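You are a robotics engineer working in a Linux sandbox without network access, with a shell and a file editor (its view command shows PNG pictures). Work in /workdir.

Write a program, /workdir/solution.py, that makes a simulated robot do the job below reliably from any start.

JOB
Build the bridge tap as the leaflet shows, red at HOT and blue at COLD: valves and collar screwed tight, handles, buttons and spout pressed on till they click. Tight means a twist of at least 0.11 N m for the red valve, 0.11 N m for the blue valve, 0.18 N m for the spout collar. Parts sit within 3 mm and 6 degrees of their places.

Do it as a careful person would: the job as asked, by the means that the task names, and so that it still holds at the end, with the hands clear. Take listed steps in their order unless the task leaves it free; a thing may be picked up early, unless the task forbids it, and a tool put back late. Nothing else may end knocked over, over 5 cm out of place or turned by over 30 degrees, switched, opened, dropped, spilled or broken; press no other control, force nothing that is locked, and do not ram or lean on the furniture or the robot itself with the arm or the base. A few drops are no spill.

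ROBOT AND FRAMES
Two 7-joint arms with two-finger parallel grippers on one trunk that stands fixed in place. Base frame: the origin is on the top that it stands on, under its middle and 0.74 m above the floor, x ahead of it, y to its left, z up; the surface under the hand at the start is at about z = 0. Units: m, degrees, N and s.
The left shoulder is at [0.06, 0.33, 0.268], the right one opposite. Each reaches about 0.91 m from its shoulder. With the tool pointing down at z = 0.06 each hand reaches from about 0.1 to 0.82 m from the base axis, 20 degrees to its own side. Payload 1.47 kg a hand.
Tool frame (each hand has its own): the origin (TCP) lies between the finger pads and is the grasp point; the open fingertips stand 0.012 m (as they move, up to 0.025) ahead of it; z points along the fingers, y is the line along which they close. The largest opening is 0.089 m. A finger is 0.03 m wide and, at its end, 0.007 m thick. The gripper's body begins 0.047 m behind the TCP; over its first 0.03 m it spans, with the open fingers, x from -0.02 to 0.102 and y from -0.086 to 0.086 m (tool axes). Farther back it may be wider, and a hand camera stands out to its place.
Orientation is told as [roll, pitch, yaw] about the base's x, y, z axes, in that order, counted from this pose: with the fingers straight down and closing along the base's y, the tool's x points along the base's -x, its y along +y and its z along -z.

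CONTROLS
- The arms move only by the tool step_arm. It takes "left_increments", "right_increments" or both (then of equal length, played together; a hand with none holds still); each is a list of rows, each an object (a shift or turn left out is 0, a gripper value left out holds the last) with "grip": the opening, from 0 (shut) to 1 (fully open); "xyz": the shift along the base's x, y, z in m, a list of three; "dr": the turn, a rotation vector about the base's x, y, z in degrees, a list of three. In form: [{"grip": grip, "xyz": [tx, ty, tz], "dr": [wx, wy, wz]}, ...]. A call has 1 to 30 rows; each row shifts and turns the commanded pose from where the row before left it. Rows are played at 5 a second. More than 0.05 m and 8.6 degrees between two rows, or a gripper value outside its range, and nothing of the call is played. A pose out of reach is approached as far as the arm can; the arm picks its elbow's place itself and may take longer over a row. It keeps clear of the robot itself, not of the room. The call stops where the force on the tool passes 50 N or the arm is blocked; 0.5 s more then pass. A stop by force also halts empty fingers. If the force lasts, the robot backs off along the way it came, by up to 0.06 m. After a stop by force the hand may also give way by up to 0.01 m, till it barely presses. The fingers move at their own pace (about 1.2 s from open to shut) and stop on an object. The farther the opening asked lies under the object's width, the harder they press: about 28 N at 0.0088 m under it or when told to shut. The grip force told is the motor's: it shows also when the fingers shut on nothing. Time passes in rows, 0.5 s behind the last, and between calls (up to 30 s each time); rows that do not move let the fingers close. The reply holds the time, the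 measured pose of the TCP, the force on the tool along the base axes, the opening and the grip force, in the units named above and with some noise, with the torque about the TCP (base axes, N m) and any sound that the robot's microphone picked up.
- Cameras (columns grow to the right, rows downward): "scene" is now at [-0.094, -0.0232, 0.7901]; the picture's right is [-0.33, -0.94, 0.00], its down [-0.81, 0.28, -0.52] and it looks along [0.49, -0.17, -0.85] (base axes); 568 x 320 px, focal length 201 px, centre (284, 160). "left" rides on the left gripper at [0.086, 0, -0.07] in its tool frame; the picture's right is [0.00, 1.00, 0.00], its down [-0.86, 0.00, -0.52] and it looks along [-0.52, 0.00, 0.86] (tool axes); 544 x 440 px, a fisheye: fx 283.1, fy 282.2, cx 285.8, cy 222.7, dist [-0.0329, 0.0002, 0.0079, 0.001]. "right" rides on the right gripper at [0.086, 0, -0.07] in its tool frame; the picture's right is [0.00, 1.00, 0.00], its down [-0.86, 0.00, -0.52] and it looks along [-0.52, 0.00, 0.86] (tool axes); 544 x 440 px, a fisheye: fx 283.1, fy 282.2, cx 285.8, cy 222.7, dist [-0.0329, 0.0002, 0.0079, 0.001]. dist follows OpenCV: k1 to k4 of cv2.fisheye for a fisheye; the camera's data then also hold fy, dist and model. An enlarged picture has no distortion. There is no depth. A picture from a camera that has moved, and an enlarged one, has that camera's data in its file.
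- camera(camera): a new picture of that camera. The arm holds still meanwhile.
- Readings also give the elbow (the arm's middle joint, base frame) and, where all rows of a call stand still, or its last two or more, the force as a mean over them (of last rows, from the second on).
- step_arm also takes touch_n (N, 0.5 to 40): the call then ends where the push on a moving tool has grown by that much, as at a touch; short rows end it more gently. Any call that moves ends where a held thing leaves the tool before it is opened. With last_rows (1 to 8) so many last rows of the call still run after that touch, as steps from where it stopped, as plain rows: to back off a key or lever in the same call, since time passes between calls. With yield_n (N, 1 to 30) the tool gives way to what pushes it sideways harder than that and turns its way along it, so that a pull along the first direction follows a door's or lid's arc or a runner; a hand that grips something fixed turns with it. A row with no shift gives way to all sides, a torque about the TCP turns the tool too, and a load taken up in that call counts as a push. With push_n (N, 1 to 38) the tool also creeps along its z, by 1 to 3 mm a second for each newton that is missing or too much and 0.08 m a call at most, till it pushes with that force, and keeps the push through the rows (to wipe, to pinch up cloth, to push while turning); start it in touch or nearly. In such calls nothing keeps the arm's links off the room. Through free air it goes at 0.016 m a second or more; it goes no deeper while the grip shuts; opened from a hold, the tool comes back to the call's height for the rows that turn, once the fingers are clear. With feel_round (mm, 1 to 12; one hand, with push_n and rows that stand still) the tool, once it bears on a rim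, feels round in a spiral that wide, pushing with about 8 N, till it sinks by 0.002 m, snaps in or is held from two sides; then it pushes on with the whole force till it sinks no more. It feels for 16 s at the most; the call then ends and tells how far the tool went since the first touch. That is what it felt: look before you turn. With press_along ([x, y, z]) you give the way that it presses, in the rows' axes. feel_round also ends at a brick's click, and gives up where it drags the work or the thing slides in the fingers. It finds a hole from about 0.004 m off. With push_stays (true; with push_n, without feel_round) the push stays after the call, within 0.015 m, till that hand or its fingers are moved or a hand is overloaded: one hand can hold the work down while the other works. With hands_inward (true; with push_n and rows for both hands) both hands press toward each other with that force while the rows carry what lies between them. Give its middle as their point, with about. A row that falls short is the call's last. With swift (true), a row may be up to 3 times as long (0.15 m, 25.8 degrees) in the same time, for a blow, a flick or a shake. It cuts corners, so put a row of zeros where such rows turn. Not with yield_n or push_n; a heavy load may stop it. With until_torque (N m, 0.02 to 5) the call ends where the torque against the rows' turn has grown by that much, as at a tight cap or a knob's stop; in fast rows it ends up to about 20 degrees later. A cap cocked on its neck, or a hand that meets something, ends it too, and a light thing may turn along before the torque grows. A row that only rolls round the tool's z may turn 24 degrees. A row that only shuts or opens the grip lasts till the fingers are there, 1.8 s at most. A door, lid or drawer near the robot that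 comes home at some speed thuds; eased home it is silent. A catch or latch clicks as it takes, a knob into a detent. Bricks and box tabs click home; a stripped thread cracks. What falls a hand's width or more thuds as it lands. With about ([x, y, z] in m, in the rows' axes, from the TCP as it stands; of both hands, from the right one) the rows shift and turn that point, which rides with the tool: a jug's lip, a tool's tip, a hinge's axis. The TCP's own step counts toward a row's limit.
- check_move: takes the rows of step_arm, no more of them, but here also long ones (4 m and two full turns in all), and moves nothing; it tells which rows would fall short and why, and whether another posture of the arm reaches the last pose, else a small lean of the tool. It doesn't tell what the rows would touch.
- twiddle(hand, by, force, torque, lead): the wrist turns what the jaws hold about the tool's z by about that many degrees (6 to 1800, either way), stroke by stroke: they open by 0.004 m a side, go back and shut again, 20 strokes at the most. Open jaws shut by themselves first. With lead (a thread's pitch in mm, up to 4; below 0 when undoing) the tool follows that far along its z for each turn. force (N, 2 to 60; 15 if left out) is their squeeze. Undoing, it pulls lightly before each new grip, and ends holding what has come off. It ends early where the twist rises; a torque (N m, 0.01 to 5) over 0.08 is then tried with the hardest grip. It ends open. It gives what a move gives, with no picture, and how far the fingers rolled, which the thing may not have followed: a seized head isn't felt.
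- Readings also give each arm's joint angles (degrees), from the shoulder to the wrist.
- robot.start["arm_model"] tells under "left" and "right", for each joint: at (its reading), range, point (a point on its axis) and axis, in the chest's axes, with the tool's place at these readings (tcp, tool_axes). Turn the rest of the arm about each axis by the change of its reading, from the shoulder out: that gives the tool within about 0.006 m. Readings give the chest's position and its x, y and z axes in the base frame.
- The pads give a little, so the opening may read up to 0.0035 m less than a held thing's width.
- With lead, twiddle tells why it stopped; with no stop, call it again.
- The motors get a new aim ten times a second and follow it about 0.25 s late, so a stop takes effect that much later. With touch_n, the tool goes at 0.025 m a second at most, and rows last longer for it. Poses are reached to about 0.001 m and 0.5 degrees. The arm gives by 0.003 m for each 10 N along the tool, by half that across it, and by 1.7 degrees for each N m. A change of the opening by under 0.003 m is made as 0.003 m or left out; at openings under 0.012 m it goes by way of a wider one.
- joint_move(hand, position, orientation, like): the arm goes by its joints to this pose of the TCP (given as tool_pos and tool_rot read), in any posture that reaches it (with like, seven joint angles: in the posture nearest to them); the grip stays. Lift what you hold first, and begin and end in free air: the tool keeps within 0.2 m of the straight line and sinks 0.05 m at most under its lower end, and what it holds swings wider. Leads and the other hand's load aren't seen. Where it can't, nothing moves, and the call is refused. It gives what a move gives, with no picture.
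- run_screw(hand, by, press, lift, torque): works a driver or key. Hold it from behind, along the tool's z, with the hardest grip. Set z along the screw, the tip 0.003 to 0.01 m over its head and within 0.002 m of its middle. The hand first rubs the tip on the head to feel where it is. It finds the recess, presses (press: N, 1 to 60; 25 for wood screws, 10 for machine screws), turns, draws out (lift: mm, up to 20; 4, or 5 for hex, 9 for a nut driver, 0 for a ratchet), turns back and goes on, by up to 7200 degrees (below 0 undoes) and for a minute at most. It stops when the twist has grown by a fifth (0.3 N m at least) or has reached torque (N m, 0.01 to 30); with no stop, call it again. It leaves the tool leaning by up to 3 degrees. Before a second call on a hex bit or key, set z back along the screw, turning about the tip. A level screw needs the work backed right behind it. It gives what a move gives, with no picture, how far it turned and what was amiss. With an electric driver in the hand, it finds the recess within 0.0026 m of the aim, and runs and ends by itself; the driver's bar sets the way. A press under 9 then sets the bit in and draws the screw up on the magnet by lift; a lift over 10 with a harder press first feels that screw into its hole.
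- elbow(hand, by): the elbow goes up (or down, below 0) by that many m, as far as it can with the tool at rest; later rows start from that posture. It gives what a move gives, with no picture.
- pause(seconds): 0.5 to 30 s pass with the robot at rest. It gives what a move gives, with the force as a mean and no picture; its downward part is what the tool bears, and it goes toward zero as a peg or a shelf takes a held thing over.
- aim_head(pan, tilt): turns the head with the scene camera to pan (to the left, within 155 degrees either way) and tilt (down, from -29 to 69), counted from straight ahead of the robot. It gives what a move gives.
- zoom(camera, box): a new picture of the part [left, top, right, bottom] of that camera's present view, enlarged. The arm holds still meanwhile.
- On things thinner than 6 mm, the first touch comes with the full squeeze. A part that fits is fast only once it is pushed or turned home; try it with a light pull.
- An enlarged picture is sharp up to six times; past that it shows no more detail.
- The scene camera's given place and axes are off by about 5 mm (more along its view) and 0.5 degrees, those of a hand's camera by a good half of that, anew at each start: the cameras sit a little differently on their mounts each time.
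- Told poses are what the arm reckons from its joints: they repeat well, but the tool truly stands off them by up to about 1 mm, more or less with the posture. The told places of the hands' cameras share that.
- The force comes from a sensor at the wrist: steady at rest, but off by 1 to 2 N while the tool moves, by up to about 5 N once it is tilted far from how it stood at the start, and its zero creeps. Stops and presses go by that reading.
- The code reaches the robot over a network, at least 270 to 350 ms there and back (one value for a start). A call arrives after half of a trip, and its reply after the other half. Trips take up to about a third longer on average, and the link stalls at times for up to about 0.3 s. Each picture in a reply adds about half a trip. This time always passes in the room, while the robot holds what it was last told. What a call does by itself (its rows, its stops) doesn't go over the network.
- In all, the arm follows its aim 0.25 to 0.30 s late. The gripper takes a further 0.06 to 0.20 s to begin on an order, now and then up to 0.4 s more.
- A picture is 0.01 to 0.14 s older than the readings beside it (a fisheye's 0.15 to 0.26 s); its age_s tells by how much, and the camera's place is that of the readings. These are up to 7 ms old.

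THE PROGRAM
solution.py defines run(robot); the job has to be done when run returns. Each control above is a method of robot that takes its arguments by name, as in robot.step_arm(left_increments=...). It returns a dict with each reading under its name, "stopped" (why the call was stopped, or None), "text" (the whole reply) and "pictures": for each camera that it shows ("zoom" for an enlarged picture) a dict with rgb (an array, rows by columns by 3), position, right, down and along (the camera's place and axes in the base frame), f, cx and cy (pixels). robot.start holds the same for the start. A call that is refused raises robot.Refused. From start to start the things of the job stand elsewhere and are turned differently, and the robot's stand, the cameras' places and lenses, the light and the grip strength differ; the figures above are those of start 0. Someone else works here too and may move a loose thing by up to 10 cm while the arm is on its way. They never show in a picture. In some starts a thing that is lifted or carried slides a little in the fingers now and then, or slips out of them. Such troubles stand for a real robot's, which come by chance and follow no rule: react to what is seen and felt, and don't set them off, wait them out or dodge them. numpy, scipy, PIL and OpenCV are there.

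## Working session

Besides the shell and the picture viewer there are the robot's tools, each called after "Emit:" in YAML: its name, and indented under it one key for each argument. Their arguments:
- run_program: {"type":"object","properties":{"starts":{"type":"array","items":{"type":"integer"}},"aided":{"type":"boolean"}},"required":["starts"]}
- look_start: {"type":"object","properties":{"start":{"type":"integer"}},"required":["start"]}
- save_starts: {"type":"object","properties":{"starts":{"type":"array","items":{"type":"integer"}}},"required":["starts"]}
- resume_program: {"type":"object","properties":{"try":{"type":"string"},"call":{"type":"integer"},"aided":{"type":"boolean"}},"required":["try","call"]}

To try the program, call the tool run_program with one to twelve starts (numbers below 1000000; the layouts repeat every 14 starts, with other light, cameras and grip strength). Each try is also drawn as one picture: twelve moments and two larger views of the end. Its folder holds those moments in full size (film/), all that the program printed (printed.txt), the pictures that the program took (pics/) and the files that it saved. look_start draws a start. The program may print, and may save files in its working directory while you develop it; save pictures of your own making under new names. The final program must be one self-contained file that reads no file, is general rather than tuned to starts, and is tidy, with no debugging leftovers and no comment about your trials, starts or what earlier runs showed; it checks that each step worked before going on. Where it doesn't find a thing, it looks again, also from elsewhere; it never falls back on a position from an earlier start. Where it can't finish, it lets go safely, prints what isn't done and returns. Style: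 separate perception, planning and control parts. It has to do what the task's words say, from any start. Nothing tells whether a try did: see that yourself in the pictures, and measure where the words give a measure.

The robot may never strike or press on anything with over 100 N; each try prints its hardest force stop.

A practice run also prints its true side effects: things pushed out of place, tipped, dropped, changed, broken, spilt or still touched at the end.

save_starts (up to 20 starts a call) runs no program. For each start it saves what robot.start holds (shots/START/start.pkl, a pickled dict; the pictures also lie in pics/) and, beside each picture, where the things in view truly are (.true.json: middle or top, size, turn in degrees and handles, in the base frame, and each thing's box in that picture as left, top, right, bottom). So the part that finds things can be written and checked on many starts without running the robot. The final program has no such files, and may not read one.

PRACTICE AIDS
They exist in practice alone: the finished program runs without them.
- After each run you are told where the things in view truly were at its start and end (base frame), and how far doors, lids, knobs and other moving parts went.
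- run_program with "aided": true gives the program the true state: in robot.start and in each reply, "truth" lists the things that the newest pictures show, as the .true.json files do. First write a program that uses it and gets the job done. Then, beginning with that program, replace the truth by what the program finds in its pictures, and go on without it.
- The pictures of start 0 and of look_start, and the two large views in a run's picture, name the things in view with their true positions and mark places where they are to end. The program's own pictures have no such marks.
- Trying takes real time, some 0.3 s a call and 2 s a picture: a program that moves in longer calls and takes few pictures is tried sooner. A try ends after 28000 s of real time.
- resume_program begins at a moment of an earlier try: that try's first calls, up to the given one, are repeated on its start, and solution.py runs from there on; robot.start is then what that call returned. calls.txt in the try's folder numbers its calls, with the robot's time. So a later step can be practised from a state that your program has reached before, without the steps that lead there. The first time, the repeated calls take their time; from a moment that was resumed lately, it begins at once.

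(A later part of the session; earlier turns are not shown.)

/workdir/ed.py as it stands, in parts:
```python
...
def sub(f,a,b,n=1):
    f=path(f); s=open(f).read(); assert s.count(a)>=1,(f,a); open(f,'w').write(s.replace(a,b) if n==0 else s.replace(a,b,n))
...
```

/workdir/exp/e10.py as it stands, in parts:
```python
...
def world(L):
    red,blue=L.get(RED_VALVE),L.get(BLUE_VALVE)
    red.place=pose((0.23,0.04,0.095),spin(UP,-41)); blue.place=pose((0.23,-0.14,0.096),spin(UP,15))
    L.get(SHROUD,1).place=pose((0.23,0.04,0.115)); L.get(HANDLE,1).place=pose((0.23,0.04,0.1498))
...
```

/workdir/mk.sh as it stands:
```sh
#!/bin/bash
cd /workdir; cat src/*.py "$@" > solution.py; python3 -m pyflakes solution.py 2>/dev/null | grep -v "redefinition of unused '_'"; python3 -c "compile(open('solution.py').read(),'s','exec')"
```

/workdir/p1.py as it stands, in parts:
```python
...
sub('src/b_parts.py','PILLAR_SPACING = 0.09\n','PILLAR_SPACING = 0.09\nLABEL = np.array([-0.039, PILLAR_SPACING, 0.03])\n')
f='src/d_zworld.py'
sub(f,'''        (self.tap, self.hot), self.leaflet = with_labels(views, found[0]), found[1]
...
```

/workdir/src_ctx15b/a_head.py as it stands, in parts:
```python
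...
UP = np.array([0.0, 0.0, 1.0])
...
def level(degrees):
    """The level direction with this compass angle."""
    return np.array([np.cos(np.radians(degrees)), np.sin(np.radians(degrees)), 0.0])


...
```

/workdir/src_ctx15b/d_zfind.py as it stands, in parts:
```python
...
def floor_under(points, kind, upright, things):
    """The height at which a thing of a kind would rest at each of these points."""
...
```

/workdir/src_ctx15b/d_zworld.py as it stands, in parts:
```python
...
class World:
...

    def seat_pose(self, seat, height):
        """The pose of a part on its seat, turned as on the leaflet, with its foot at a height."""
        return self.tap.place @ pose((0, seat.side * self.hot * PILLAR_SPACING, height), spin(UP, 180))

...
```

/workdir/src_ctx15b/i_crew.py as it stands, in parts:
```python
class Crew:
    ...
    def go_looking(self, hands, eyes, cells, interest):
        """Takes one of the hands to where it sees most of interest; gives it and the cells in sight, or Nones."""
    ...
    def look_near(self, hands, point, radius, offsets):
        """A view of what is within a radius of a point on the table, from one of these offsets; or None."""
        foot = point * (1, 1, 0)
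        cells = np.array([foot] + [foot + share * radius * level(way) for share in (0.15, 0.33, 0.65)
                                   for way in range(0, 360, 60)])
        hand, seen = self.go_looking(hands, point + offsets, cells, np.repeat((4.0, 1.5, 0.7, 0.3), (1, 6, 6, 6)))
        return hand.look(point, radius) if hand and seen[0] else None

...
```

```bash
cd /workdir; cat src/d_zfind.py
```

```text
def grown(mask, pixels):
    return cv2.dilate(mask, np.ones((2 * int(pixels + 0.5) + 1,) * 2, np.uint8)) > 0


class Evidence:
    """What a view shows of each colour that neither the table nor the things known so far account for."""

    def __init__(self, view, table, things=()):
        self.view, self.things, self.explained = view, [], view.likeness[..., 0].copy()
        top = Shape([Prism(rectangle(*np.outer(table.half - 0.015, (-1, 1)).ravel() / MM), -1, 0)], 1)
        self.open = ~view.blind & (silhouette(view, top, table.place) > 0)
        self.open[[0, -1]] = self.open[:, [0, -1]] = False
        for shape, place in view.screens:
            self.open &= ~grown(silhouette(view, shape, place), 0.001 * view.scale(place[:3, 3]))
        self.gains = view.likeness - self.explained[..., None]
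        self.gains[~self.open] = 0
        for thing in things:
            self.add(thing)

    def add(self, thing):
        """Accounts for a thing. Others may stand before its wooden parts, or be hidden behind it."""
        view, shape = self.view, thing.kind.shape
        for colour in shape.colours:
            mask = silhouette(view, shape, thing.place, colour=colour)
            at = np.nonzero(grown(mask, (0.0015 + 0.015 * shape.radius) * view.scale(thing.middle)) & self.open)
            likeness = view.likeness[at]
            own = np.sqrt(likeness[:, COLOURS.index(colour)]) if colour == "wood" else 1
            self.explained[at] = np.maximum(self.explained[at], own)
            self.gains[at] = np.maximum(likeness - self.explained[at][:, None], 0)
        self.things.append(thing)

    def reveal(self, kind):
        """Takes the main colour of a kind to be unexplained again, as such a thing may be before those known so far."""
        likeness = self.view.likeness[..., kind.shape.main_colour]
        self.gains[..., kind.shape.main_colour] = (likeness - self.view.likeness[..., 0]) * self.open

    def gain(self, points, colours, shifts=np.zeros(3)):
        """How much better these colours would explain the picture at these points, moved by each of the shifts."""
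        view = self.view
        lens = view.camera[:3, :3] @ np.array([[view.f, 0, 0], [0, view.f, 0], [*(view.centre + 0.5), 1]])
        a, b = np.float32((points - view.eye) @ lens), np.float32(shifts @ lens)[..., None, :]
        depth = np.maximum(a[..., 2] + b[..., 2], 0.005)
        column, row = (np.clip((a[..., k] + b[..., k]) / depth, 0, view.size[k] - 1).astype(np.int32) for k in (0, 1))
        return np.float32(self.gains.ravel()[(row * view.size[0] + column) * len(COLOURS) + colours])

    def near(self, points, kind):
        """Which points appear close to unexplained pixels of a kind's main colour."""
        view, colour = self.view, kind.shape.main_colour
        step = 1 + int(0.0015 * view.f / view.eye[2])
        blur = 1 + int(kind.shape.radius * view.f / view.eye[2] / step)
        news = cv2.blur(np.maximum(np.float32(self.gains[::step, ::step, colour]), 0), (blur, blur))
        pixels = view.project(points)
        return view.shows(pixels) & (view.read(news, np.minimum(pixels / step, np.array(news.shape[::-1]) - 1)) > 0.08)


def floor_under(points, kind, upright, things):
    """The height at which a thing of a kind would rest at each of these points."""
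    floor = np.zeros(len(points))
    for thing in things:
        top = thing.kind.shape.pieces[0]
        if top.colour == "wood" and kind.holds:
            over = top.holds(apply(inverse(thing.place), points * (1, 1, 0) + UP * top.high / 2), 0)
            floor[over] = thing.kind.hole[2] if upright and kind.bed is thing.kind else top.high
    return floor


def settled(shape, T, floor):
    """A pose moved up or down till the shape rests at a height."""
    return raised(T, floor - (shape.cloud @ T[2, :3]).min() - T[2, 3])


def shown(view, shape, T, stride):
    """The surface samples of a shape that face a view, their colours, and the areas that they present to it."""
    points, normals, colours, area = shape.skin
    points, eye = points[::stride], apply(inverse(T), view.eye)
    nearness = np.linalg.norm(eye - shape.middle) / np.linalg.norm(eye - points, axis=1)
    areas = (unit(eye - points) * normals[::stride]).sum(1) * nearness ** 2 * area * stride
    index = np.flatnonzero(areas > 0)
    index = index[~shape.hides(points[index], eye)]
    return points[index], colours[::stride][index], areas[index]


def spacing_of(kind):
    """How closely the table is searched for a kind of thing."""
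    return float(np.clip(kind.shape.radius / 12, 0.004, 0.02))


def sharpened(evidences, thing):
    """A thing slid and turned a little, to where it explains most."""
    shape, T = thing.kind.shape, thing.place
    pivot, swings = pose(shape.middle), (0, -1, 1, -2, 2) if abs(T[2, 2]) < 0.7 or thing.kind.period else (0,)
    steps = np.array(list(itertools.product(range(-2, 3), range(-2, 3), [0], [0], [0], swings)), float)
    steps[:, 5] *= 1.5 / shape.radius
    for size in (0.7, 0.35, 0.18):
        poses, gains = nudged(T @ pivot, steps * size * spacing_of(thing.kind)) @ inverse(pivot), 0
        for evidence in evidences:
            points, colours, areas = shown(evidence.view, shape, T, 1)
            gains = gains + evidence.gain(apply(poses, points), colours) @ areas
        T = poses[gains.argmax()]
    return Thing(thing.kind, T)


def holes_for(kind, things):
    """The places where a thing of a kind can stand in one of these things."""
    holes = [apply(thing.place @ turned(UP, turn), thing.kind.hole)
             for thing in things if thing.kind is kind.bed for turn in (0, 180)]
    return np.reshape(holes, (-1, 3))


def rest_poses(kind, tilt, roll, pitch):
    """The poses, about a pitch apart round the vertical, in which a thing rests so on the table at the origin."""
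    rest = spin((0, 1, 0), tilt) @ spin(UP, roll)
    rest = settled(kind.shape, pose(-rest @ kind.shape.middle * (tilt != 0), rest), 0)
    period = 360 if tilt % 180 else kind.period
    return [turned(UP, yaw) @ rest for yaw in np.linspace(0, period, max(1, round(period / pitch)), endpoint=False)]


def sightings(evidences, kind, rests, table, bases):
    """Rough poses at which a thing of a kind would explain much, each with the area that it would."""
    points, normals, colours, area = kind.shape.skin
    spacing, found = spacing_of(kind), []
    grid = table.cells(spacing)
    for tilt, roll in rests:
        poses = rest_poses(kind, tilt, roll, np.degrees(1.3 * spacing / kind.shape.radius) + 5)
        rest, cells = poses[0], grid + UP * floor_under(grid, kind, False, bases)[:, None]
        if kind.bed and tilt == 0:
            cells = np.vstack([holes_for(kind, bases), cells[:0 if kind is SPOUT else None]])
        middles = cells + UP * apply(rest, kind.shape.middle)[2]
        cells = cells[np.any([evidence.near(middles, kind) for evidence in evidences], axis=0)]
        some = np.flatnonzero(normals @ rest[2, :3] > -0.4)[::9]
        gains, whole = np.zeros((2, len(poses), len(cells)))
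        for evidence in evidences:
            sight = np.float32(unit(evidence.view.eye - cells) * area * 9)
            for k, T in enumerate(poses):
                facing = np.maximum(sight @ np.float32(T[:3, :3] @ normals[some].T), 0)
                gains[k] += (evidence.gain(apply(T, points[some]), colours[some], cells) * facing).sum(1)
                whole[k] = np.maximum(whole[k], facing.sum(1))
        gains[gains < (0.1 if usual(Thing(kind, rest)) else 0.3) * whole] = 0
        for _ in range(8):
            if gains.max(initial=0) > 0:
                k, cell = np.unravel_index(gains.argmax(), gains.shape)
                found.append((gains[k, cell], Thing(kind, shifted(poses[k], cells[cell]))))
                gains[:, np.linalg.norm(cells - cells[cell], axis=1) < min(0.6 * kind.shape.radius, 0.05)] = 0
    return sorted(found, key=lambda sighting: -sighting[0])


def resting(thing, T, floor):
    """The place function for a thing that rests at a height and may slide, turn and rock."""
    kind, axis = thing.kind, T[:3, 2]
    lying = abs(axis[2]) < 0.94
    turns = [UP * np.degrees(0.003 / kind.shape.radius)] if lying or kind.period else []
    if lying and kind is not SPOUT:
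        turns += [unit(np.cross(UP, axis)) * 4] + [axis * 15] * (kind.period > 0)
    elif kind.bed and not lying:
        turns += [(1.5, 0, 0), (0, 1.5, 0)]
    place, count = freed(T, np.eye(3)[:2] * 0.003, turns, kind.shape.middle)
    return (lambda numbers: settled(kind.shape, place(numbers), floor)), count


def refined(views, thing, others, slacks=()):
    """A thing moved from a rough pose to where its edges are in the views, after a search as wide as each slack."""
    shape, T, screens = thing.kind.shape, thing.place, [other.screen for other in others]
    lower_end = apply(T, [UP * thing.kind.height * (T[2, 2] < -0.3)])
    floor = floor_under(lower_end, thing.kind, T[2, 2] > 0.94, others)[0]
    for slack in slacks:
        offsets = np.linspace(-slack, slack, 11)
        steps = np.array(list(itertools.product(offsets, offsets, [0], [0], [0], offsets / shape.radius)))
        T = best_supported([Trace(view, shape, T, screens, most=100) for view in views], nudged(T, steps), slack / 8)
    for reaches in ((0.004, 0.003, 0.002), (0.002, 0.0012, 0.0008)):
        traces = [Trace(view, shape, T, screens, most=150) for view in views]
        T = fit(traces, *resting(thing, T, floor), reaches)[0]
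    return Thing(thing.kind, T)


def propped(thing, others):
    """Whether a thing can stay as it is: the spout stands only in a hole of its block."""
    misses = np.linalg.norm(holes_for(thing.kind, others) - thing.place[:3, 3], axis=1)
    return thing.kind is not SPOUT or thing.place[2, 2] < 0.7 or misses.min(initial=1) < 0.01


@dataclass
class Rating:
    """How a view bears out a thing.

    seen is the share of it in sight, colour and edges tell how well these agree, clear is the share
    of its surroundings that is accounted for, and news the share of it that nothing else explains.
    """
    seen: float = 0.0
    colour: float = 0.0
    edges: float = 0.0
    clear: float = 0.0
    news: float = 0.0
    area: float = 0.0

    @property
    def fair(self):
        return self.seen > 0.4 and self.edges > 0.38 and (self.colour > 0.5 or self.colour > 0.35 and self.edges > 0.55)

    @property
    def good(self):
        return self.fair and self.news > 0.12

    @property
    def sure(self):
        return self.good and self.seen > 0.85 and self.clear > 0.75 and self.edges > 0.45

    @property
    def merit(self):
        return self.news * self.area * self.edges ** 2 * self.clear


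def rate(evidence, thing):
    view, screens = evidence.view, [other.screen for other in evidence.things]
    points, colours, areas = shown(view, *thing.screen, 3)
    index, trace = unhidden(view, apply(thing.place, points), screens), Trace(view, *thing.screen, screens, most=150)
    if len(index) == 0 or len(trace) < 10 or not propped(thing, evidence.things):
        return Rating()
    points, colours, weights = apply(thing.place, points[index]), colours[index], areas[index]
    likeness = view.read(view.likeness, view.project(points))[np.arange(len(index)), colours]
    rim, normals = trace.drawn(thing.place)
    halo = np.vstack([rim + normals * side * 0.003 * trace.scale for side in (-1, 1)])
    mask = silhouette(view, *thing.screen)
    inside = [view.read(mask, halo + off * 0.002 * trace.scale) for off in np.vstack([np.eye(2), -np.eye(2)])]
    halo = halo[~np.any(inside, axis=0) & view.read(evidence.open, halo)]
    return Rating(weights.sum() / areas.sum(), weights @ likeness / weights.sum(),
                  trace.support(thing.place, 0.0006).mean(),
                  np.mean(view.read(evidence.explained, halo) > 0.25) if len(halo) else 1.0,
                  weights @ evidence.gain(points, colours) / weights.sum(), weights.sum())


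def usual(thing):
    """Whether a thing rests as it was set out, and not as it may after a fall."""
    return any(abs(angle(thing.place[:3, 2], UP) - tilt) < 20 for tilt, _ in thing.kind.rests)


def winners(evidence, guesses):
    """Lets rough guesses compete for the unexplained pixels; gives those that hold."""
    queue, won = [(0.8 * gain, thing, None) for gain, thing in guesses], []
    while queue:
        _, thing, rivals = queue.pop(max(range(len(queue)), key=lambda k: queue[k][0]))
        if rivals is None:
            points, colours, areas = shown(evidence.view, *thing.screen, 7)
            if evidence.gain(apply(thing.place, points), colours) @ areas <= 0.1 * areas.sum():
                continue
            roughs = [sharpened([evidence], thing)] + ([thing] if thing.trust > 0 else [])
            thing = max((refined([evidence.view], rough, evidence.things) for rough in roughs),
                        key=lambda option: rate(evidence, option).merit)
        rating = rate(evidence, thing)
        if rating.good and rivals == len(won):
            thing.trust = rating.sure + rating.seen * rating.edges * rating.clear
            evidence.add(thing)
            won.append(thing)
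        elif rating.good:
            queue.append((rating.merit * (1 if usual(thing) else 0.7), thing, len(won)))
    return won


def slid(evidence, thing, slack):
    """A thing slid level, by up to a slack, to where it explains most in a view; and the area that it explains."""
    offsets = np.linspace(-slack, slack, 17)
    shifts = np.array(list(itertools.product(offsets, offsets, [0])))
    points, colours, areas = shown(evidence.view, *thing.screen, 3)
    gains = evidence.gain(apply(thing.place, points), colours, shifts) @ areas
    return Thing(thing.kind, shifted(thing.place, shifts[gains.argmax()])), gains.max()


def snapped(evidence, thing):
    """A thing slid level and turned a little about the vertical, till it lies on the edges in a view."""
    shape, T, screens = thing.kind.shape, thing.place, [other.screen for other in evidence.things]
    slides, twists = range(-7, 8), np.arange(-2, 3) / shape.radius
    steps = np.array(list(itertools.product(slides, slides, [0], [0], [0], twists)))
    trace, pivot = Trace(evidence.view, shape, T, screens, most=100), pose(shape.middle)
    T = best_supported([trace], nudged(T @ pivot, steps * MM) @ inverse(pivot), 0.0007,
                       0.01 * len(trace) * np.linalg.norm(steps[:, :2], axis=1))
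    for reaches in ((0.002, 0.0012), (0.0012, 0.0008, 0.0005)):
        place = freed(T, np.eye(3)[:2] * 0.002, [UP * np.degrees(0.0008 / shape.radius)], shape.middle)
        T = fit([Trace(evidence.view, shape, T, screens)], *place, reaches)[0]
    return Thing(thing.kind, T)


def likely_poses(evidences, guess, rests):
    """The ways in which a thing may rest so near where it is thought to; each as a list of how each view has it."""
    kind, near = guess.kind, guess.middle
    if kind is SPOUT and usual(guess):
        yield [refined([evidence.view], guess, evidence.things, (0.004,)) for evidence in evidences]
    foot = near * (1, 1, 0) + UP * floor_under(near[None], kind, False, evidences[0].things)
    for tilt, roll in rests:
        things = [Thing(kind, shifted(T, foot - apply(T, kind.shape.middle) * (1, 1, 0)))
                  for T in rest_poses(kind, tilt, roll, 10)]
        found = [[slid(evidence, thing, 0.01 + kind.shape.radius / 8) for evidence in evidences] for thing in things]
        gains = np.array([sum(gain for _, gain in row) for row in found])
        peaks = np.flatnonzero((gains >= np.roll(gains, 1)) & (gains >= np.roll(gains, -1)))
        for k in peaks[np.argsort(-gains[peaks])][:3]:
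            yield [snapped(evidence, thing) for evidence, (thing, _) in zip(evidences, found[k])]


def best_pose(evidences, guess, rests):
    """Of the likely poses the one that the views bear out best: its merit, how each view has it, and their ratings."""
    options = [(things, [rate(*pair) for pair in zip(evidences, things)])
               for things in likely_poses(evidences, guess, rests)]
    return max(((sum(rating.merit for rating in ratings), things, ratings) for things, ratings in options),
               key=lambda option: option[0])


def examined(evidences, thing):
    """A thing that may have fallen, as it rests by views from several sides; or None if they do not bear it out."""
    kind = thing.kind
    merit, things, ratings = best_pose(evidences, thing, kind.rests + kind.falls)
    if kind.leans and (len(evidences) > 1 or not ratings[0].good):
        propped_up = best_pose(evidences, thing, kind.leans)
        if propped_up[0] > 1.2 * merit:
            _, things, ratings = propped_up
    good = [(evidence.view.eye, one) for evidence, one, rating in zip(evidences, things, ratings) if rating.fair]
    if not good:
        return None
    middle = np.mean([one.middle for _, one in good], axis=0)
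    across = np.array([np.eye(3) - np.outer(*[unit(one.middle - eye)] * 2) for eye, one in good])
    crossing = np.linalg.solve(across.sum(0) + 0.01 * np.eye(3),
                               sum(A @ (one.middle - middle) for A, (_, one) in zip(across, good)))
    best = things[np.argmax([rating.merit for rating in ratings])]
    return Thing(thing.kind, shifted(best.place, middle + crossing * (abs(crossing[2]) > 0.004) - best.middle), 1.5)


def strays(evidence, kind, table):
    """A fallen thing of a kind, found by its edges where its colour is left unexplained; as a list of one or none."""
    tried = []
    for _, guess in sightings([evidence], kind, kind.rests + kind.falls, table, evidence.things):
        if len(tried) < 4 and all(apart(guess.middle, point) > 0.01 for point in tried):
            tried.append(guess.middle)
            thing = examined([evidence], guess)
            if thing and rate(evidence, thing).good:
                thing.trust = 0.7
                evidence.add(thing)
                return [thing]
    return []


def labelled(views, tap):
    """The tap's pose with its labels on the -x side, and the sign of y at HOT; 0 if they cannot be read."""
    spots = np.array(list(itertools.product(np.linspace(-7, 7, 6), np.linspace(-18, 18, 12), [0]))) * MM
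    readings = []
    for T, hot in itertools.product((tap.place, tap.place @ turned(UP, 180)), (1, -1)):
        score = 0.0
        for view, (side, colour) in itertools.product(views, ((hot, "red"), (-hot, "blue"))):
            points = apply(T, spots + LABEL * (1, side, 1))
            pixels = view.project(points[unhidden(view, points, [tap.screen])])
            score += view.read(view.likeness, pixels)[:, COLOURS.index(colour)].sum() / len(spots)
        readings.append((score, T, hot))
    second, best = sorted(readings, key=lambda reading: reading[0])[-2:]
    return best[1], best[2] * (best[0] > 0.25 + 2 * second[0])
```

```bash
cd /workdir; cat src/g_grasp.py; cat exp/resume2.py; cat exp/r.py
```

```text
HOVER = 0.05
OVERSHOOT = 0.0015


def shows_spigot(grasps):
    """At which grasps of the spout the hand's camera sees the spigot."""
    spigot = UP * 0.012
    local = np.einsum("ni,nij->nj", spigot - grasps[:, :3, 3], grasps[:, :3, :3])
    ahead = unit(local - MOUNT[:3, 3]) @ MOUNT[:3, 2] > np.cos(np.radians(38))
    return (ahead & ~blocked(MOUNT[:3, 3], local, hand_cover(BY_PIPE.width))
            & ~blocked(spigot, apply(grasps, MOUNT[None, :3, 3])[:, 0], cover_of(SPOUT.shape, np.eye(4))))


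def off_bulges(hold, grasps):
    """At which grasps the pads keep off whatever stands out beyond their opening."""
    x, y, z = np.moveaxis((hold.shape.skin[0] - grasps[:, None, :3, 3]) @ grasps[:, :3, :3], 2, 0)
    beyond, behind = np.abs(y) - hold.width / 2, fingertip(hold.width) - z
    return ~((np.abs(x) < 0.016) & (beyond > 0.0004) & (beyond < 0.012) & (behind > -0.0005) & (behind < 0.04)).any(1)


@functools.lru_cache(maxsize=None)
def grasps_of(hold, fine):
    """Tool poses in a part's frame, their costs, and for each the number of its direction."""
    tip, line, found = fingertip(hold.width), hold.line, []
    anchors = line[12::12] if hold is BY_PIPE else line.mean(0, keepdims=True)
    depths = (2.5, 4, 6, 8.5, 12, 16) if fine else (4, 6, 8.5, 12, 16, 22)
    across, tilts = range(-15, 16, 3) if fine else (0, -6, 6, -11, 11), range(-165, 181, 15)
    if hold is BY_BALLS:
        depths, across, tilts = (6.5, 8.5), (0,), (0, -10, 10, 170, 180, 190)
    offsets = np.array([(x * MM, 0, depth * MM - tip) for depth in depths for x in across])
    frames = hold.frames or about_axis(*range(0, 360, 6 if fine else 20))
    for way, (frame, tilt) in enumerate(itertools.product(frames, tilts)):
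        axes = frame @ TOOL_DOWN @ spin((0, 1, 0), tilt)
        places = (anchors[:, None] + offsets @ axes.T).reshape(-1, 3)
        x, y, z = np.moveaxis((line - places[:, None]) @ axes, 2, 0)
        on = (np.abs(x) < 0.0135) & (np.abs(y) < hold.width / 2 + 0.001) & (z < tip - 0.002) & (z > tip - 0.036)
        count = np.maximum(on.sum(1), 1)
        edge = np.maximum((z * on).sum(1) / count - tip + 0.008, 0) + 0.3 * np.abs((x * on).sum(1)) / count
        depth = np.tile(offsets[:, 2] + tip, len(anchors))
        costs = 1 - np.minimum(count, 24) / min(len(line), 24) + 60 * edge + 2 * depth
        poses = np.tile(pose(axes=axes), (len(places), 1, 1))
        poses[:, :3, 3] = places
        if hold is BY_PIPE:
            costs += 6 * ~shows_spigot(poses)
        good = on.sum(1) >= hold.cover
        if hold.shape:
            good[good] = off_bulges(hold, poses[good])
        found.append((poses[good], costs[good], np.full(good.sum(), way)))
    return [np.concatenate(column) for column in zip(*found)]


def pinch_on(thing):
    """A hold for a thing that lies where none of its own can be used: the pads close on it from any side."""
    spread = apply(thing.place, thing.kind.shape.cloud) - thing.middle
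    girth = 2 * np.linalg.norm(spread[:, :2], axis=1).max()
    line = apply(inverse(thing.place), thing.middle + np.outer((0, 0.3, 0.6), UP) * spread[:, 2].max())
    frames = tuple(thing.place[:3, :3].T @ axes @ spin((0, 1, 0), lean)
                   for axes in about_axis(*range(0, 360, 10)) for lean in (0, 7.5))
    return Hold(0.013, girth, line, 1, frames)


def backed(tool, distance):
    """A pose on the way by which the open hand comes to a grasp and withdraws from it."""
    return shifted(tool, distance * unit(UP - tool[:3, 2]))


def pickable(thing, hold, fine):
    """The grasps of a thing that come from above, with their costs and directions."""
    grasps, costs, ways = grasps_of(hold, fine)
    tools = thing.place @ grasps
    slopes = np.abs(tools[:, 2, :3])
    lowest = tools[:, 2, 3] - slopes @ (0.012, hold.width / 2 + 0.008, fingertip(hold.width))
    steepest = 0.75 if fine and thing.place[2, 2] < 0.7 else 0.3
    good = (tools[:, 2, 2] < -0.45) & (slopes[:, 1] < steepest) & (lowest > 0)
    return grasps[good], (costs + 2.5 * (1 + tools[:, 2, 2]) + 4 * slopes[:, 1])[good], ways[good]


def tightness(space, tools, standoff):
    """The cost of how near the gripper comes to things at these grasps and on its way to them and away."""
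    costs, ways = np.zeros(len(tools)), unit(UP - tools[:, :3, 2])
    for shifts in [ways * distance for distance in np.linspace(0, standoff, round(standoff / 0.02) + 1)] + [UP * 0.025]:
        free, moved = np.isfinite(costs), tools.copy()
        moved[:, :3, 3] += shifts
        if free.any():
            room = space.hand_clearance(moved[free])
            costs[free] = np.maximum(costs[free], np.where(room > 0, 300 * np.maximum(0.004 - room, 0), np.inf))
    return costs


def pick_chain(tool, kind):
    return [backed(tool, kind.standoff), tool, raised(tool, HOVER)]


def place_chain(tool, kind, rise):
    return [raised(tool, rise), raised(tool, rise / 2), tool, backed(tool, kind.standoff)]


@dataclass
class Transfer:
    """A way to take a thing and put it elsewhere: the grasp, the posture to begin from, the opening and the goals."""
    cost: float = np.inf
    hold: Hold = None
    grasp: np.ndarray = None
    posture: np.ndarray = None
    gap: float = 0.0
    goals: np.ndarray = None


def lean_costs(goals, grasps):
    """For each goal and grasp, the cost of holding the tool other than pointing down; it may not point up."""
    slope = goals[:, 2, :3] @ grasps[:, :3, 2].T
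    return np.where(slope < 0.1, 1 + slope, np.inf)


def plan_placing(space, now, kind, grasp, goals, rise):
    """Of the goals for a held part, the best one, the posture above it and the cost."""
    leans = lean_costs(goals, grasp[None])[:, 0]
    goals = goals[leans < leans.min() + 0.02]
    goals = goals[space.hand_clearance(goals @ grasp) > 0] if len(goals) else goals
    for batch in (goals[k::1 + len(goals) // 10] for k in range(min(len(goals), 1 + len(goals) // 10))):
        postures, costs = space.postures([place_chain(T @ grasp, kind, rise) for T in batch], now)
        if np.isfinite(costs).any():
            return batch[costs.argmin()], postures[costs.argmin()], costs.min()
    return None, None, np.inf


def has_room(space, goals, grasp):
    """Whether the hand with this grasp is free at one of the goals that suit the grasp best."""
    best = lean_costs(goals, grasp[None])[:, 0].argsort()[:24]
    return space.hand_clearance(goals[best] @ grasp).max() > 0


def plan_transfer(space, laden, now, thing, hold, goals, rise, fine):
    """A good way for an arm to take a thing to one of some poses; laden is its free space once it has the thing."""
    best, tried = Transfer(), 0
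    grasps, costs, ways = pickable(thing, hold, fine)
    if len(grasps) == 0 or len(goals) == 0:
        return best
    costs = costs + lean_costs(goals, grasps).min(0)
    costs[~space.within_reach(thing.place @ grasps)] = np.inf
    lowest = {way: costs[ways == way].min() for way in np.unique(ways[np.isfinite(costs)])}
    queue = sorted(lowest, key=lowest.get)
    for batch in (queue[k:k + 18] for k in range(0, len(queue), 18)):
        if lowest[batch[0]] + 1 > best.cost or tried >= 12:
            break
        index = np.flatnonzero(np.isin(ways, batch))
        costs[index] += tightness(space, thing.place @ grasps[index], thing.kind.standoff)
        index = index[np.argsort(costs[index])][:np.isfinite(costs[index]).sum()]
        leaders = index[np.unique(ways[index], return_index=True)[1]]
        postures, efforts = space.postures([pick_chain(thing.place @ grasps[i], thing.kind) for i in leaders], now)
        for k in np.argsort(costs[leaders] + efforts)[:np.isfinite(efforts).sum()]:
            if costs[leaders[k]] + efforts[k] + 0.6 > best.cost or tried >= (3 if best.hold else 12):
                break
            i = next((i for i in index[ways[index] == ways[leaders[k]]] if has_room(laden, goals, grasps[i])), None)
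            if i is not None:
                tried += 1
                total = costs[i] + efforts[k] + plan_placing(laden, postures[k], thing.kind, grasps[i], goals, rise)[2]
                if total < best.cost:
                    best = Transfer(total, hold, grasps[i], postures[k], space.gap, goals)
    return best


def alike(kind, T):
    """The poses in which a part does as well as in this one."""
    return np.array([T @ turned(UP, turn) for turn in range(0, 360, kind.period if kind.period > 60 else 20)])


def free_spots(table, obstacles, near, feet, avoid, count=5):
    """Places on the table with room around them: close to a point, far from the robot's feet, not at one to avoid."""
    cells = table.cells(0.02)
    cells = cells[(table.inside(cells) > 0.1) & (np.linalg.norm((cells - avoid)[:, :2], axis=1) > 0.03)]
    room = obstacles.clearance(np.c_[cells + UP * 0.02, np.zeros(len(cells))], 0.09)
    cramped = np.maximum(0.28 - cdist(cells[:, :2], feet[:, :2]), 0).sum(1)
    costs, spots = np.linalg.norm(cells - near, axis=1) + 4 * (0.09 - room) + 2 * cramped, []
    costs[room < 0.045] = np.inf
    while len(spots) < count and np.isfinite(costs).any():
        spots.append(cells[costs.argmin()])
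        costs[np.linalg.norm(cells - spots[-1], axis=1) < 0.1] = np.inf
    return spots


def poses_at(shape, spots, turns, height=0.0005):
    """Poses in which a shape is just over the table at these spots, turned in these ways and about the vertical."""
    axes = [spin(UP, yaw) @ R for R in turns for yaw in range(0, 360, 45)]
    return np.array([settled(shape, pose(spot - R @ shape.middle, R), height) for spot in spots for R in axes])


def put_downs(kind, spots, height=0.0005):
    """Sets of poses in which a part may be let go on the table at these spots, the most useful first.

    A part that is let go on an edge tips over from there, onto its foot or its side.
    """
    def tilted(tilt):
        return [(tilt, roll) for roll in range(30 * (kind.period == 60), 360 if tilt % 180 else 1, kind.period or 20)]

    tilts = (0, 30, 60, 75, 180) if kind is HANDLE else (0, 30, 90, 105, 180) if kind.falls else (90,)
    for option in [kind.falls] if kind is SPOUT else map(tilted, tilts):
        yield poses_at(kind.shape, spots, [spin((0, 1, 0), tilt) @ spin(UP, roll) for tilt, roll in option], height)


def plan_drag(thing, obstacles, table):
    """For a thing that cannot be gripped where it is: its top, and the shifts that draw it clear, the best first."""
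    points = apply(thing.place, thing.kind.shape.skin[0])
    upper = points[points[:, 2] > points[:, 2].max() - 0.001]
    top = np.r_[np.median(upper[:, :2], axis=0), upper[:, 2].max()]
    shifts = np.array([0.035 * level(way) for way in range(0, 360, 15)])
    spheres = np.pad(points[::3] + np.linspace(0, shifts, 8)[:, :, None], ((0, 0), (0, 0), (0, 0), (0, 1)))
    room = obstacles.clearance(spheres, 0.3).min(2)
    gains = room.mean(0) + 0.3 * np.minimum(table.inside(top + shifts), 0.15)
    return top, shifts[np.argsort(-gains)[:6]]


def from_above(T, height, gap):
    """The tool pointing down the axis of a thing at T, with its fingertips at a height above the foot."""
    return T @ pose(UP * (height + fingertip(gap)), TOOL_DOWN)


def leant(place, leans, turns):
    """Axes of a tool over a thing at a pose: turned about its own z, and leant about the thing's y."""
    return [place[:3, :3] @ spin((0, 1, 0), lean) @ spin(UP, turn) @ TOOL_DOWN for lean in leans for turn in turns]


def touching(point, axes):
    """The pose of a tool with these axes whose shut fingertips touch a point from above."""
    tips = fingers_shape(0.0).cloud @ axes.T
    return pose(point - tips[tips[:, 2] < tips[:, 2].min() + 0.0002].mean(0), axes)


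def plan_strokes(space, now, grips, standoff):
    """For turning a part by the last joint from one of these grips: the cost, the first posture and the stroke."""
    postures, costs = space.postures([[raised(T, standoff), T] for T in grips], now, steady=True)
    for stroke in (240, 120, 60):
        for i in np.argsort(costs)[:np.isfinite(costs).sum()]:
            low = space.arm.solve(grips[i], postures[[i]])[0][0]
            sweep = np.outer(np.linspace(-stroke / 2, stroke / 2, stroke // 10 + 1), np.eye(7)[6]) * space.arm.roll
            passed = np.vstack([low + sweep, postures[[i]] + sweep[0]])
            if abs(low[6]) + stroke / 2 < 152 and space.clearance(passed).min() > 0:
                return costs[i] + 240 / stroke, postures[i] + sweep[0], stroke
    return np.inf, None, 0




# ---- practice harness: goes on from a moment of an earlier try, with a fresh survey ----
def _resumed(robot):
    number, index, last, lost = RESUME
    now = dict(robot.start); start = pickle.load(open('/workdir/shots/%d/start.pkl' % number, 'rb'))
    class Proxy:
        def __getattr__(s, a): return start if a == 'start' else getattr(robot, a)
    crew = Crew(Proxy()); crew.link.readings.update(now); _D['link'] = crew.link; _D['n'] = 0
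    for h in crew.hands: h.target = h.tool
    w = crew.world; crew.survey()
    for s in SEATS[:index]: w.mounted[s] = Thing(s.kind, w.seat_pose(s, s.home))
    w.loose = [t for t in w.loose if w.needed(t.kind)]
    w.fallen.add(SEATS[index].kind); crew.wonder_about(np.array(lost))
    try:
        for s in SEATS[index:last + 1]: Step(Porter(crew), s).do()
        print('done')
    except Trouble as t: print('Stopped', t)
    for h in crew.hands: crew.park(h)
_run = _resumed
ROUNDS = {None: 1, 0: 2, 1: 2}
```

```bash
cd /workdir; cat ed.py; python3 - <<'E'
from ed import *
sub('src/i_crew.py','''        """A view of what is within a radius of a point on the table, from one of these offsets; or None."""
        foot = point * (1, 1, 0)
        cells = np.array([foot] + [foot + share * radius * level(way) for share in (0.15, 0.33, 0.65)
                                   for way in range(0, 360, 60)])
        hand, seen = self.go_looking(hands, point + offsets, cells, np.repeat((4.0, 1.5, 0.7, 0.3), (1, 6, 6, 6)))
''','''        """A view of what is within a radius of a point on the table, from one of these offsets; or None."""
        around = [point + share * radius * level(way) for share in (0.15, 0.33, 0.65) for way in range(0, 360, 60)]
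        cells = self.world.underfoot(np.array([point] + around))
        hand, seen = self.go_looking(hands, point + offsets, cells, np.repeat((4.0, 1.5, 0.7, 0.3), (1, 6, 6, 6)))
''')
sub('src/d_zworld.py','''    def seat_pose(self, seat, height):''','''    def underfoot(self, points):
        """Where something small would come to lie below these points: on the table or on the tap's base."""
        return points * (1, 1, 0) + UP * floor_under(points, BUTTONS[0], False, self.built)[:, None]

    def seat_pose(self, seat, height):''')
E
grep -n "BUTTON" src/*.py | head; ls runs | tail -5; grep -n "" runs/060_start0/calls.txt | sed -n 1525,1545p | cut -c1-200
```

```text
import os
def path(f): return f if f.startswith('/') else '/workdir/'+f if '/' in f else '/workdir/src/'+f
def sub(f,a,b,n=1):
    f=path(f); s=open(f).read(); assert s.count(a)>=1,(f,a); open(f,'w').write(s.replace(a,b) if n==0 else s.replace(a,b,n))
def between(f,a,b,new):
    f=path(f); s=open(f).read(); i=s.index(a); j=s.index(b,i+1) if b else len(s); open(f,'w').write(s[:i]+new+s[j:])
src/b_parts.py:219:RED_BUTTON, BLUE_BUTTON = (Kind(f"{colour} index button", button_shape(colour), 0, (BY_HEAD,),
src/b_parts.py:231:PARTS = (SPOUT, RED_VALVE, BLUE_VALVE, HANDLE, COLLAR, SHROUD, BUSH, RED_BUTTON, BLUE_BUTTON)
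src/b_parts.py:243:         Seat(RED_BUTTON, 1, 0.172, 0.1685, 0.1682, 0.167, clicks=True),
src/b_parts.py:244:         Seat(BLUE_BUTTON, -1, 0.172, 0.1685, 0.1682, 0.167, clicks=True),
src/d_zworld.py:99:        return points * (1, 1, 0) + UP * floor_under(points, BUTTONS[0], False, self.built)[:, None]
059_start129
060_start0
060_start2
060_start6
060_start9
1525:1525 3262.2 s step_arm
1526:1526 3264.7 s joint_move
1527:1527 3266.0 s joint_move
1528:1528 3267.2 s step_arm
1529:1529 3269.3 s joint_move
1530:1530 3270.5 s step_arm
1531:1531 3274.8 s joint_move
1532:1532 3277.1 s joint_move
1533:1533 3279.6 s joint_move
1534:1534 3280.7 s step_arm
1535:1535 3281.1 s zoom
1536:1536 3281.6 s zoom
1537:1537 3282.1 s zoom
1538:1538 3282.5 s zoom
1539:1539 3291.2 s joint_move
1540:1540 3294.3 s joint_move
1541:1541 3295.4 s step_arm
1542:1542 3295.8 s zoom
1543:1543 3296.4 s zoom
1544:1544 3296.9 s zoom
1545:1545 3297.4 s zoom
```

```bash
cd /workdir; sed -i 's/floor_under(points, BUTTONS\[0\], False/floor_under(points, BUSH, False/' src/d_zworld.py; echo "RESUME=(0,7,7,(0.308,-0.242,0.04))" > exp/r.py; ./mk.sh exp/debug.py exp/resume2.py exp/r.py; ls shots | head -20; cat lg.sh
```

```text
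0
1
10
11
12
128
129
13
132
14
2
3
36
4
5
6
7
76
8
82
#!/bin/bash
# lg.sh run_start [pattern to keep] : compact log
grep -E "${2:-=====|TROUBLE|STUCK|lower|plan|NOT |NO CLICK|tight|STRAYED|NOWAY|REFUSED|stopped|END|Error}" /workdir/runs/$1/out.txt | sed "s/  */ /g;s/'//g;s/, /,/g" | cut -c1-${W:-170}
```

Emit:
resume_program:
  try: "060_start0"
  call: 1533

```text
start 0: the program ran to its end; ended at 4487 s after 612 calls; force stops 0; side effects: bt cold button on the floor; bt hot was dropped, not set down; bt handle1 was dropped, not set down; bt shroud1 was dropped, not set down; bt cold was dropped, not set down; picture: runs/061_start0/film.png
truly, at the start (base frame, m): valve shroud middle [0.413, -0.673, 0.016], turned -138.0 degrees; valve shroud middle [0.315, -0.503, 0.016], turned 49.0 degrees; nylon bush middle [0.271, -0.341, 0.013], turned -16.0 degrees; red valve middle [0.173, -0.208, 0.012], turned -105.0 degrees; cross handle middle [0.067, -0.176, 0.011], turned -37.0 degrees; red index button middle [0.294, -0.117, 0.008], turned -53.0 degrees; blue valve middle [0.138, -0.073, 0.012], turned -141.0 degrees; cross handle middle [0.125, 0.043, 0.011], turned -45.0 degrees; blue index button middle [0.303, -0.062, 0.008], turned 56.0 degrees; spout collar middle [0.413, -0.165, 0.013], turned -97.0 degrees; swan neck spout middle [0.719, -0.425, 0.092], turned 45.0 degrees; leaflet middle [0.534, -0.062, 0.133], turned -47.0 degrees; valve block middle [0.141, -0.141, 0.01], turned -45.0 degrees; spout block middle [0.703, -0.41, 0.02], turned 45.0 degrees
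truly, at the end (base frame, m): valve shroud middle [0.276, -0.234, 0.131], turned -150.0 degrees; valve shroud middle [0.142, -0.393, 0.016], turned 172.0 degrees; nylon bush middle [0.485, -0.569, 0.014], turned 84.0 degrees; red valve middle [0.335, -0.242, 0.042], turned 28.0 degrees; cross handle middle [0.275, -0.232, 0.157], turned 45.0 degrees; red index button middle [0.219, -0.159, 0.01], turned -61.0 degrees; blue valve middle [0.399, -0.263, 0.034], turned 174.0 degrees; cross handle middle [0.403, -0.359, 0.124], turned 58.0 degrees; blue index button middle [-0.682, -0.098, -0.73], turned -28.0 degrees; spout collar middle [0.416, -0.228, 0.013], turned -95.0 degrees; swan neck spout middle [0.719, -0.425, 0.092], turned 45.0 degrees
Setback with the blue index button at COLD: the tap was not made out.
Setback with the blue index button at COLD: the tap was not made out.
Setback with the blue index button at COLD: the tap was not made out.
Setback with the blue index button at COLD: the tap was not made out.
Setback with the blue index button at COLD: the blue index button at COLD is not on its seat.
Setback with the blue index button at COLD: the blue index button was not made out in the fingers.
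Setback with the blue index button at COLD: the right hand met something.
Setback with the blue index button at COLD: the tap was not made out.
Setback with the blue index button at COLD: the blue index button at COLD is not on its seat.
Stopped the blue index button at COLD is not on its seat
```

View /workdir/runs/061_start0/film.png

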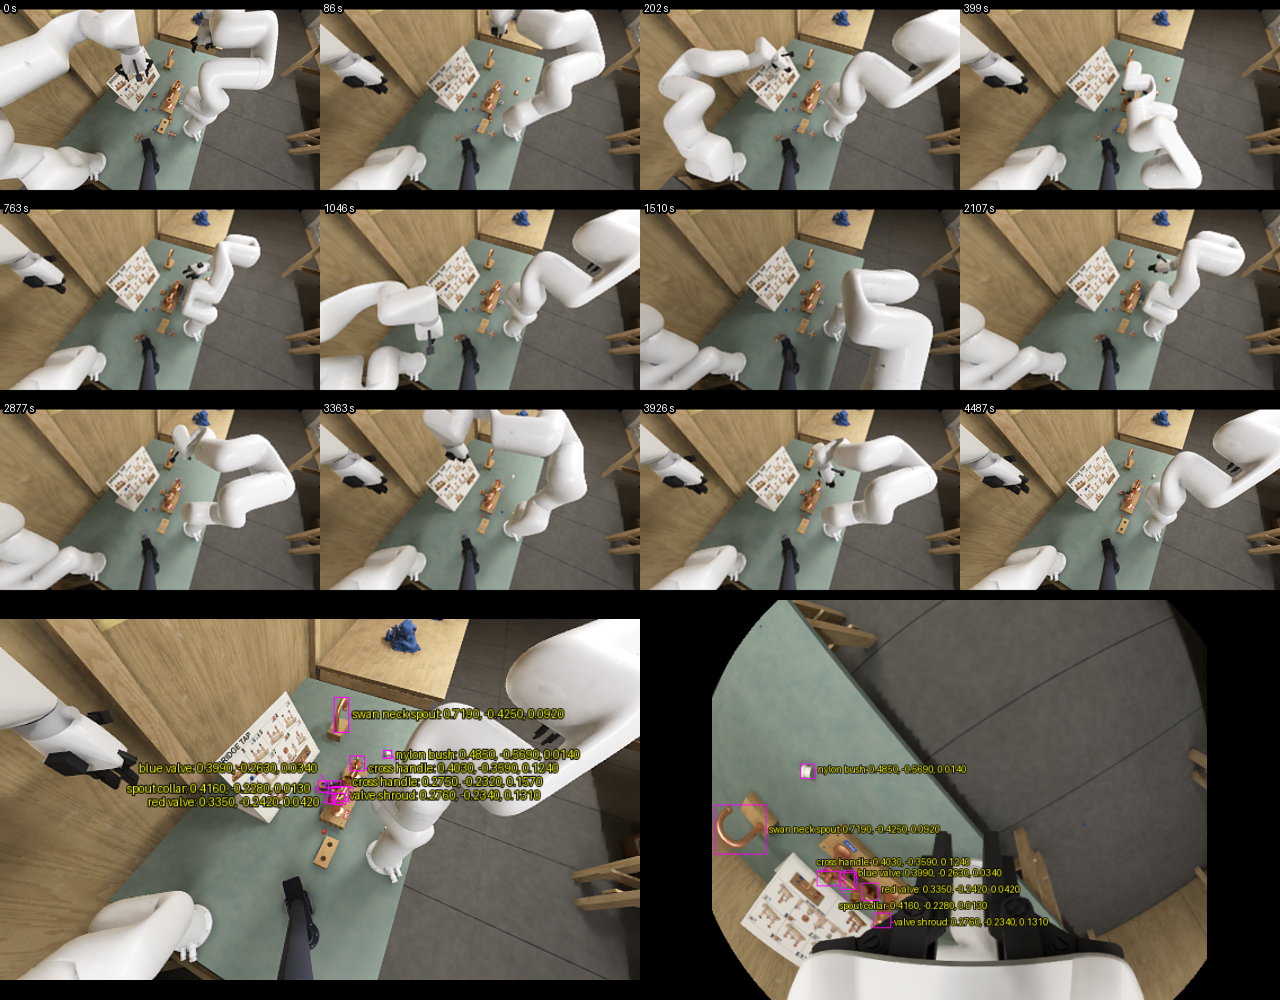

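```bash
cd /workdir; head -c 3000 runs/061_start0/out.txt; head -3 runs/061_start0/calls.txt; wc -l runs/061_start0/calls.txt; sed -n 1530,1536p runs/061_start0/calls.txt
```

```text
3295.1 mount [1.6 0.5 -0.2][-0.0 -0.0 0.1] 0.98
3321.8 mount [5.4 2.8 -4.4][0.0 -0.0 0.1] 0.98
3321.8 labels 0
3321.8 fixtures ('[338.6 -298.3]', np.float64(45.0), np.int64(0)) [535.2 -60.4]
3321.8  view (4, 5, 6, 7) 2.9s valve block 1.76, spout block 0.55, spout collar 1.85, blue valve 1.59, valve shroud 1.46, red valve 1.56, red button 1.71, valve shroud 0.15 | missing ['swan neck spout', 'cross handle', 'nylon bush', 'blue index button']
3321.8  view (11, 12, 13, 14) 3.4s valve block 1.78, spout collar 1.76, blue valve 1.60, blue button 1.54 | missing ['swan neck spout', 'cross handle', 'nylon bush']
3345.5 labels 1
3352.8  view (16, 17, 18, 19) 3.2s spout block 1.49, spout 1.58, spout collar 1.80, red button 1.58 | missing ['red valve', 'cross handle', 'nylon bush']
3365.9  view (20, 21, 22, 23) 3.3s valve block 1.78, spout collar 1.81, red valve 1.56, spout collar 0.39, red button 1.66, blue button 1.54 | missing ['cross handle', 'valve shroud', 'nylon bush']
3365.9 ===== blue index button at COLD call 56 [313, 117]
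3376.7  view 24 1.2s blue button(fallen) 1.71 | missing ['nylon bush']
3394.2  reconsider [25, 26, 27] blue index button tilt 92 -> ('tilt 90', '[197.5 -320.8 9.2]', '1.50') 8.9s
3394.2  plan [197.5 -320.8 9.2] tilt 90 right RELAY>90 cost 3.2 gap 31.0 lean 30/120 6.7s
3423.8  reconsider [28] blue index button tilt 90 -> ('tilt 90', '[197.7 -318.8 9.2]', '1.50') 0.5s
3423.8  again [0.1 2.0 0.0][0.0 -0.0 0.0]
3432.5   held 29 [-0.2 -0.1 -0.1][0.0 0.6 -0.0] 0.81
3432.5  picked gap 0.0188 27.6
3440.8 REFUSED joint_move was refused: it found no way there; nothing moved
3440.8 REFUSED joint_move was refused: it found no way there; nothing moved
3448.6   held 30 [-0.0 0.0 0.0][0.0 0.1 -0.0] 0.77
3454.9  let go [392.2 -532.2 8.9] tilt 90 lowest -0.3
3471.2  view 31 1.6s blue button(fallen) 1.69 | missing ['nylon bush']
3487.8  reconsider [32, 33, 34] blue index button tilt 88 -> ('tilt 90', '[391.9 -533.3 9.2]', '1.50') 15.7s
3487.8  plan [391.9 -533.3 9.2] tilt 90 right direct cost 2.5 gap 31.0 lean 0/90 1.0s
3518.4  reconsider [35] blue index button tilt 90 -> ('tilt 90', '[393.3 -532.5 9.2]', '1.50') 0.6s
3518.4  again [1.3 0.8 0.0][0.0 0.0 0.3]
3527.5   held 36 [-0.1 -0.1 -0.0][0.0 -0.1 -0.0] 0.63
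3527.5  picked gap 0.0183 28.0
3543.0   held 37 [0.1 0.0 -0.4][-0.0 4.7 0.0] 0.77
3543.0   align 37 [0.0 0.0] -> [402.2 -362.0] yaw 45.01 rise 0.0 share 0.23
3543.0   align 38 [0.0 0.0] -> [402.2 -362.0] yaw 45.01 rise 0.0 share 0.35
3543.0 TROUBLE the tap was not made out ['do', 'bring', 'insert', 'aim'] call 143
3549.8   held 39 [-0.0 -0.0 0.1][0.0 -0.4 0.0] 0.76
3561.8   held 40 [-0.0 -0.0 0.0][0.0 -0.2 0.0] 0.69
3568.2  let go [392.4 -532.8 9.0] tilt 90 lowest -0.2
3584.2   align 41 [0.9 0.2] -> [403.1 -361.8] yaw 45.02 rise -0.9 share 0.50
3584.2   on_seat 41 None 0.15 0.21 0.27
3591.2  view 42 1.5s blue button(fallen) 1.75 | missing ['nylon bush']
3608.8  reconsider [43, 44, 45] blue index button tilt 90 -> ('tilt 90', '[392.0 -533.7 1 6.8 s joint_move
2 7.9 s step_arm
3 10.1 s step_arm
2143 runs/061_start0/calls.txt
1530 3261.4 s step_arm
1531 3265.7 s joint_move
1532 3268.1 s joint_move
1533 3270.6 s joint_move
1534 3276.0 s joint_move
1535 3278.1 s joint_move
1536 3279.2 s step_arm
```

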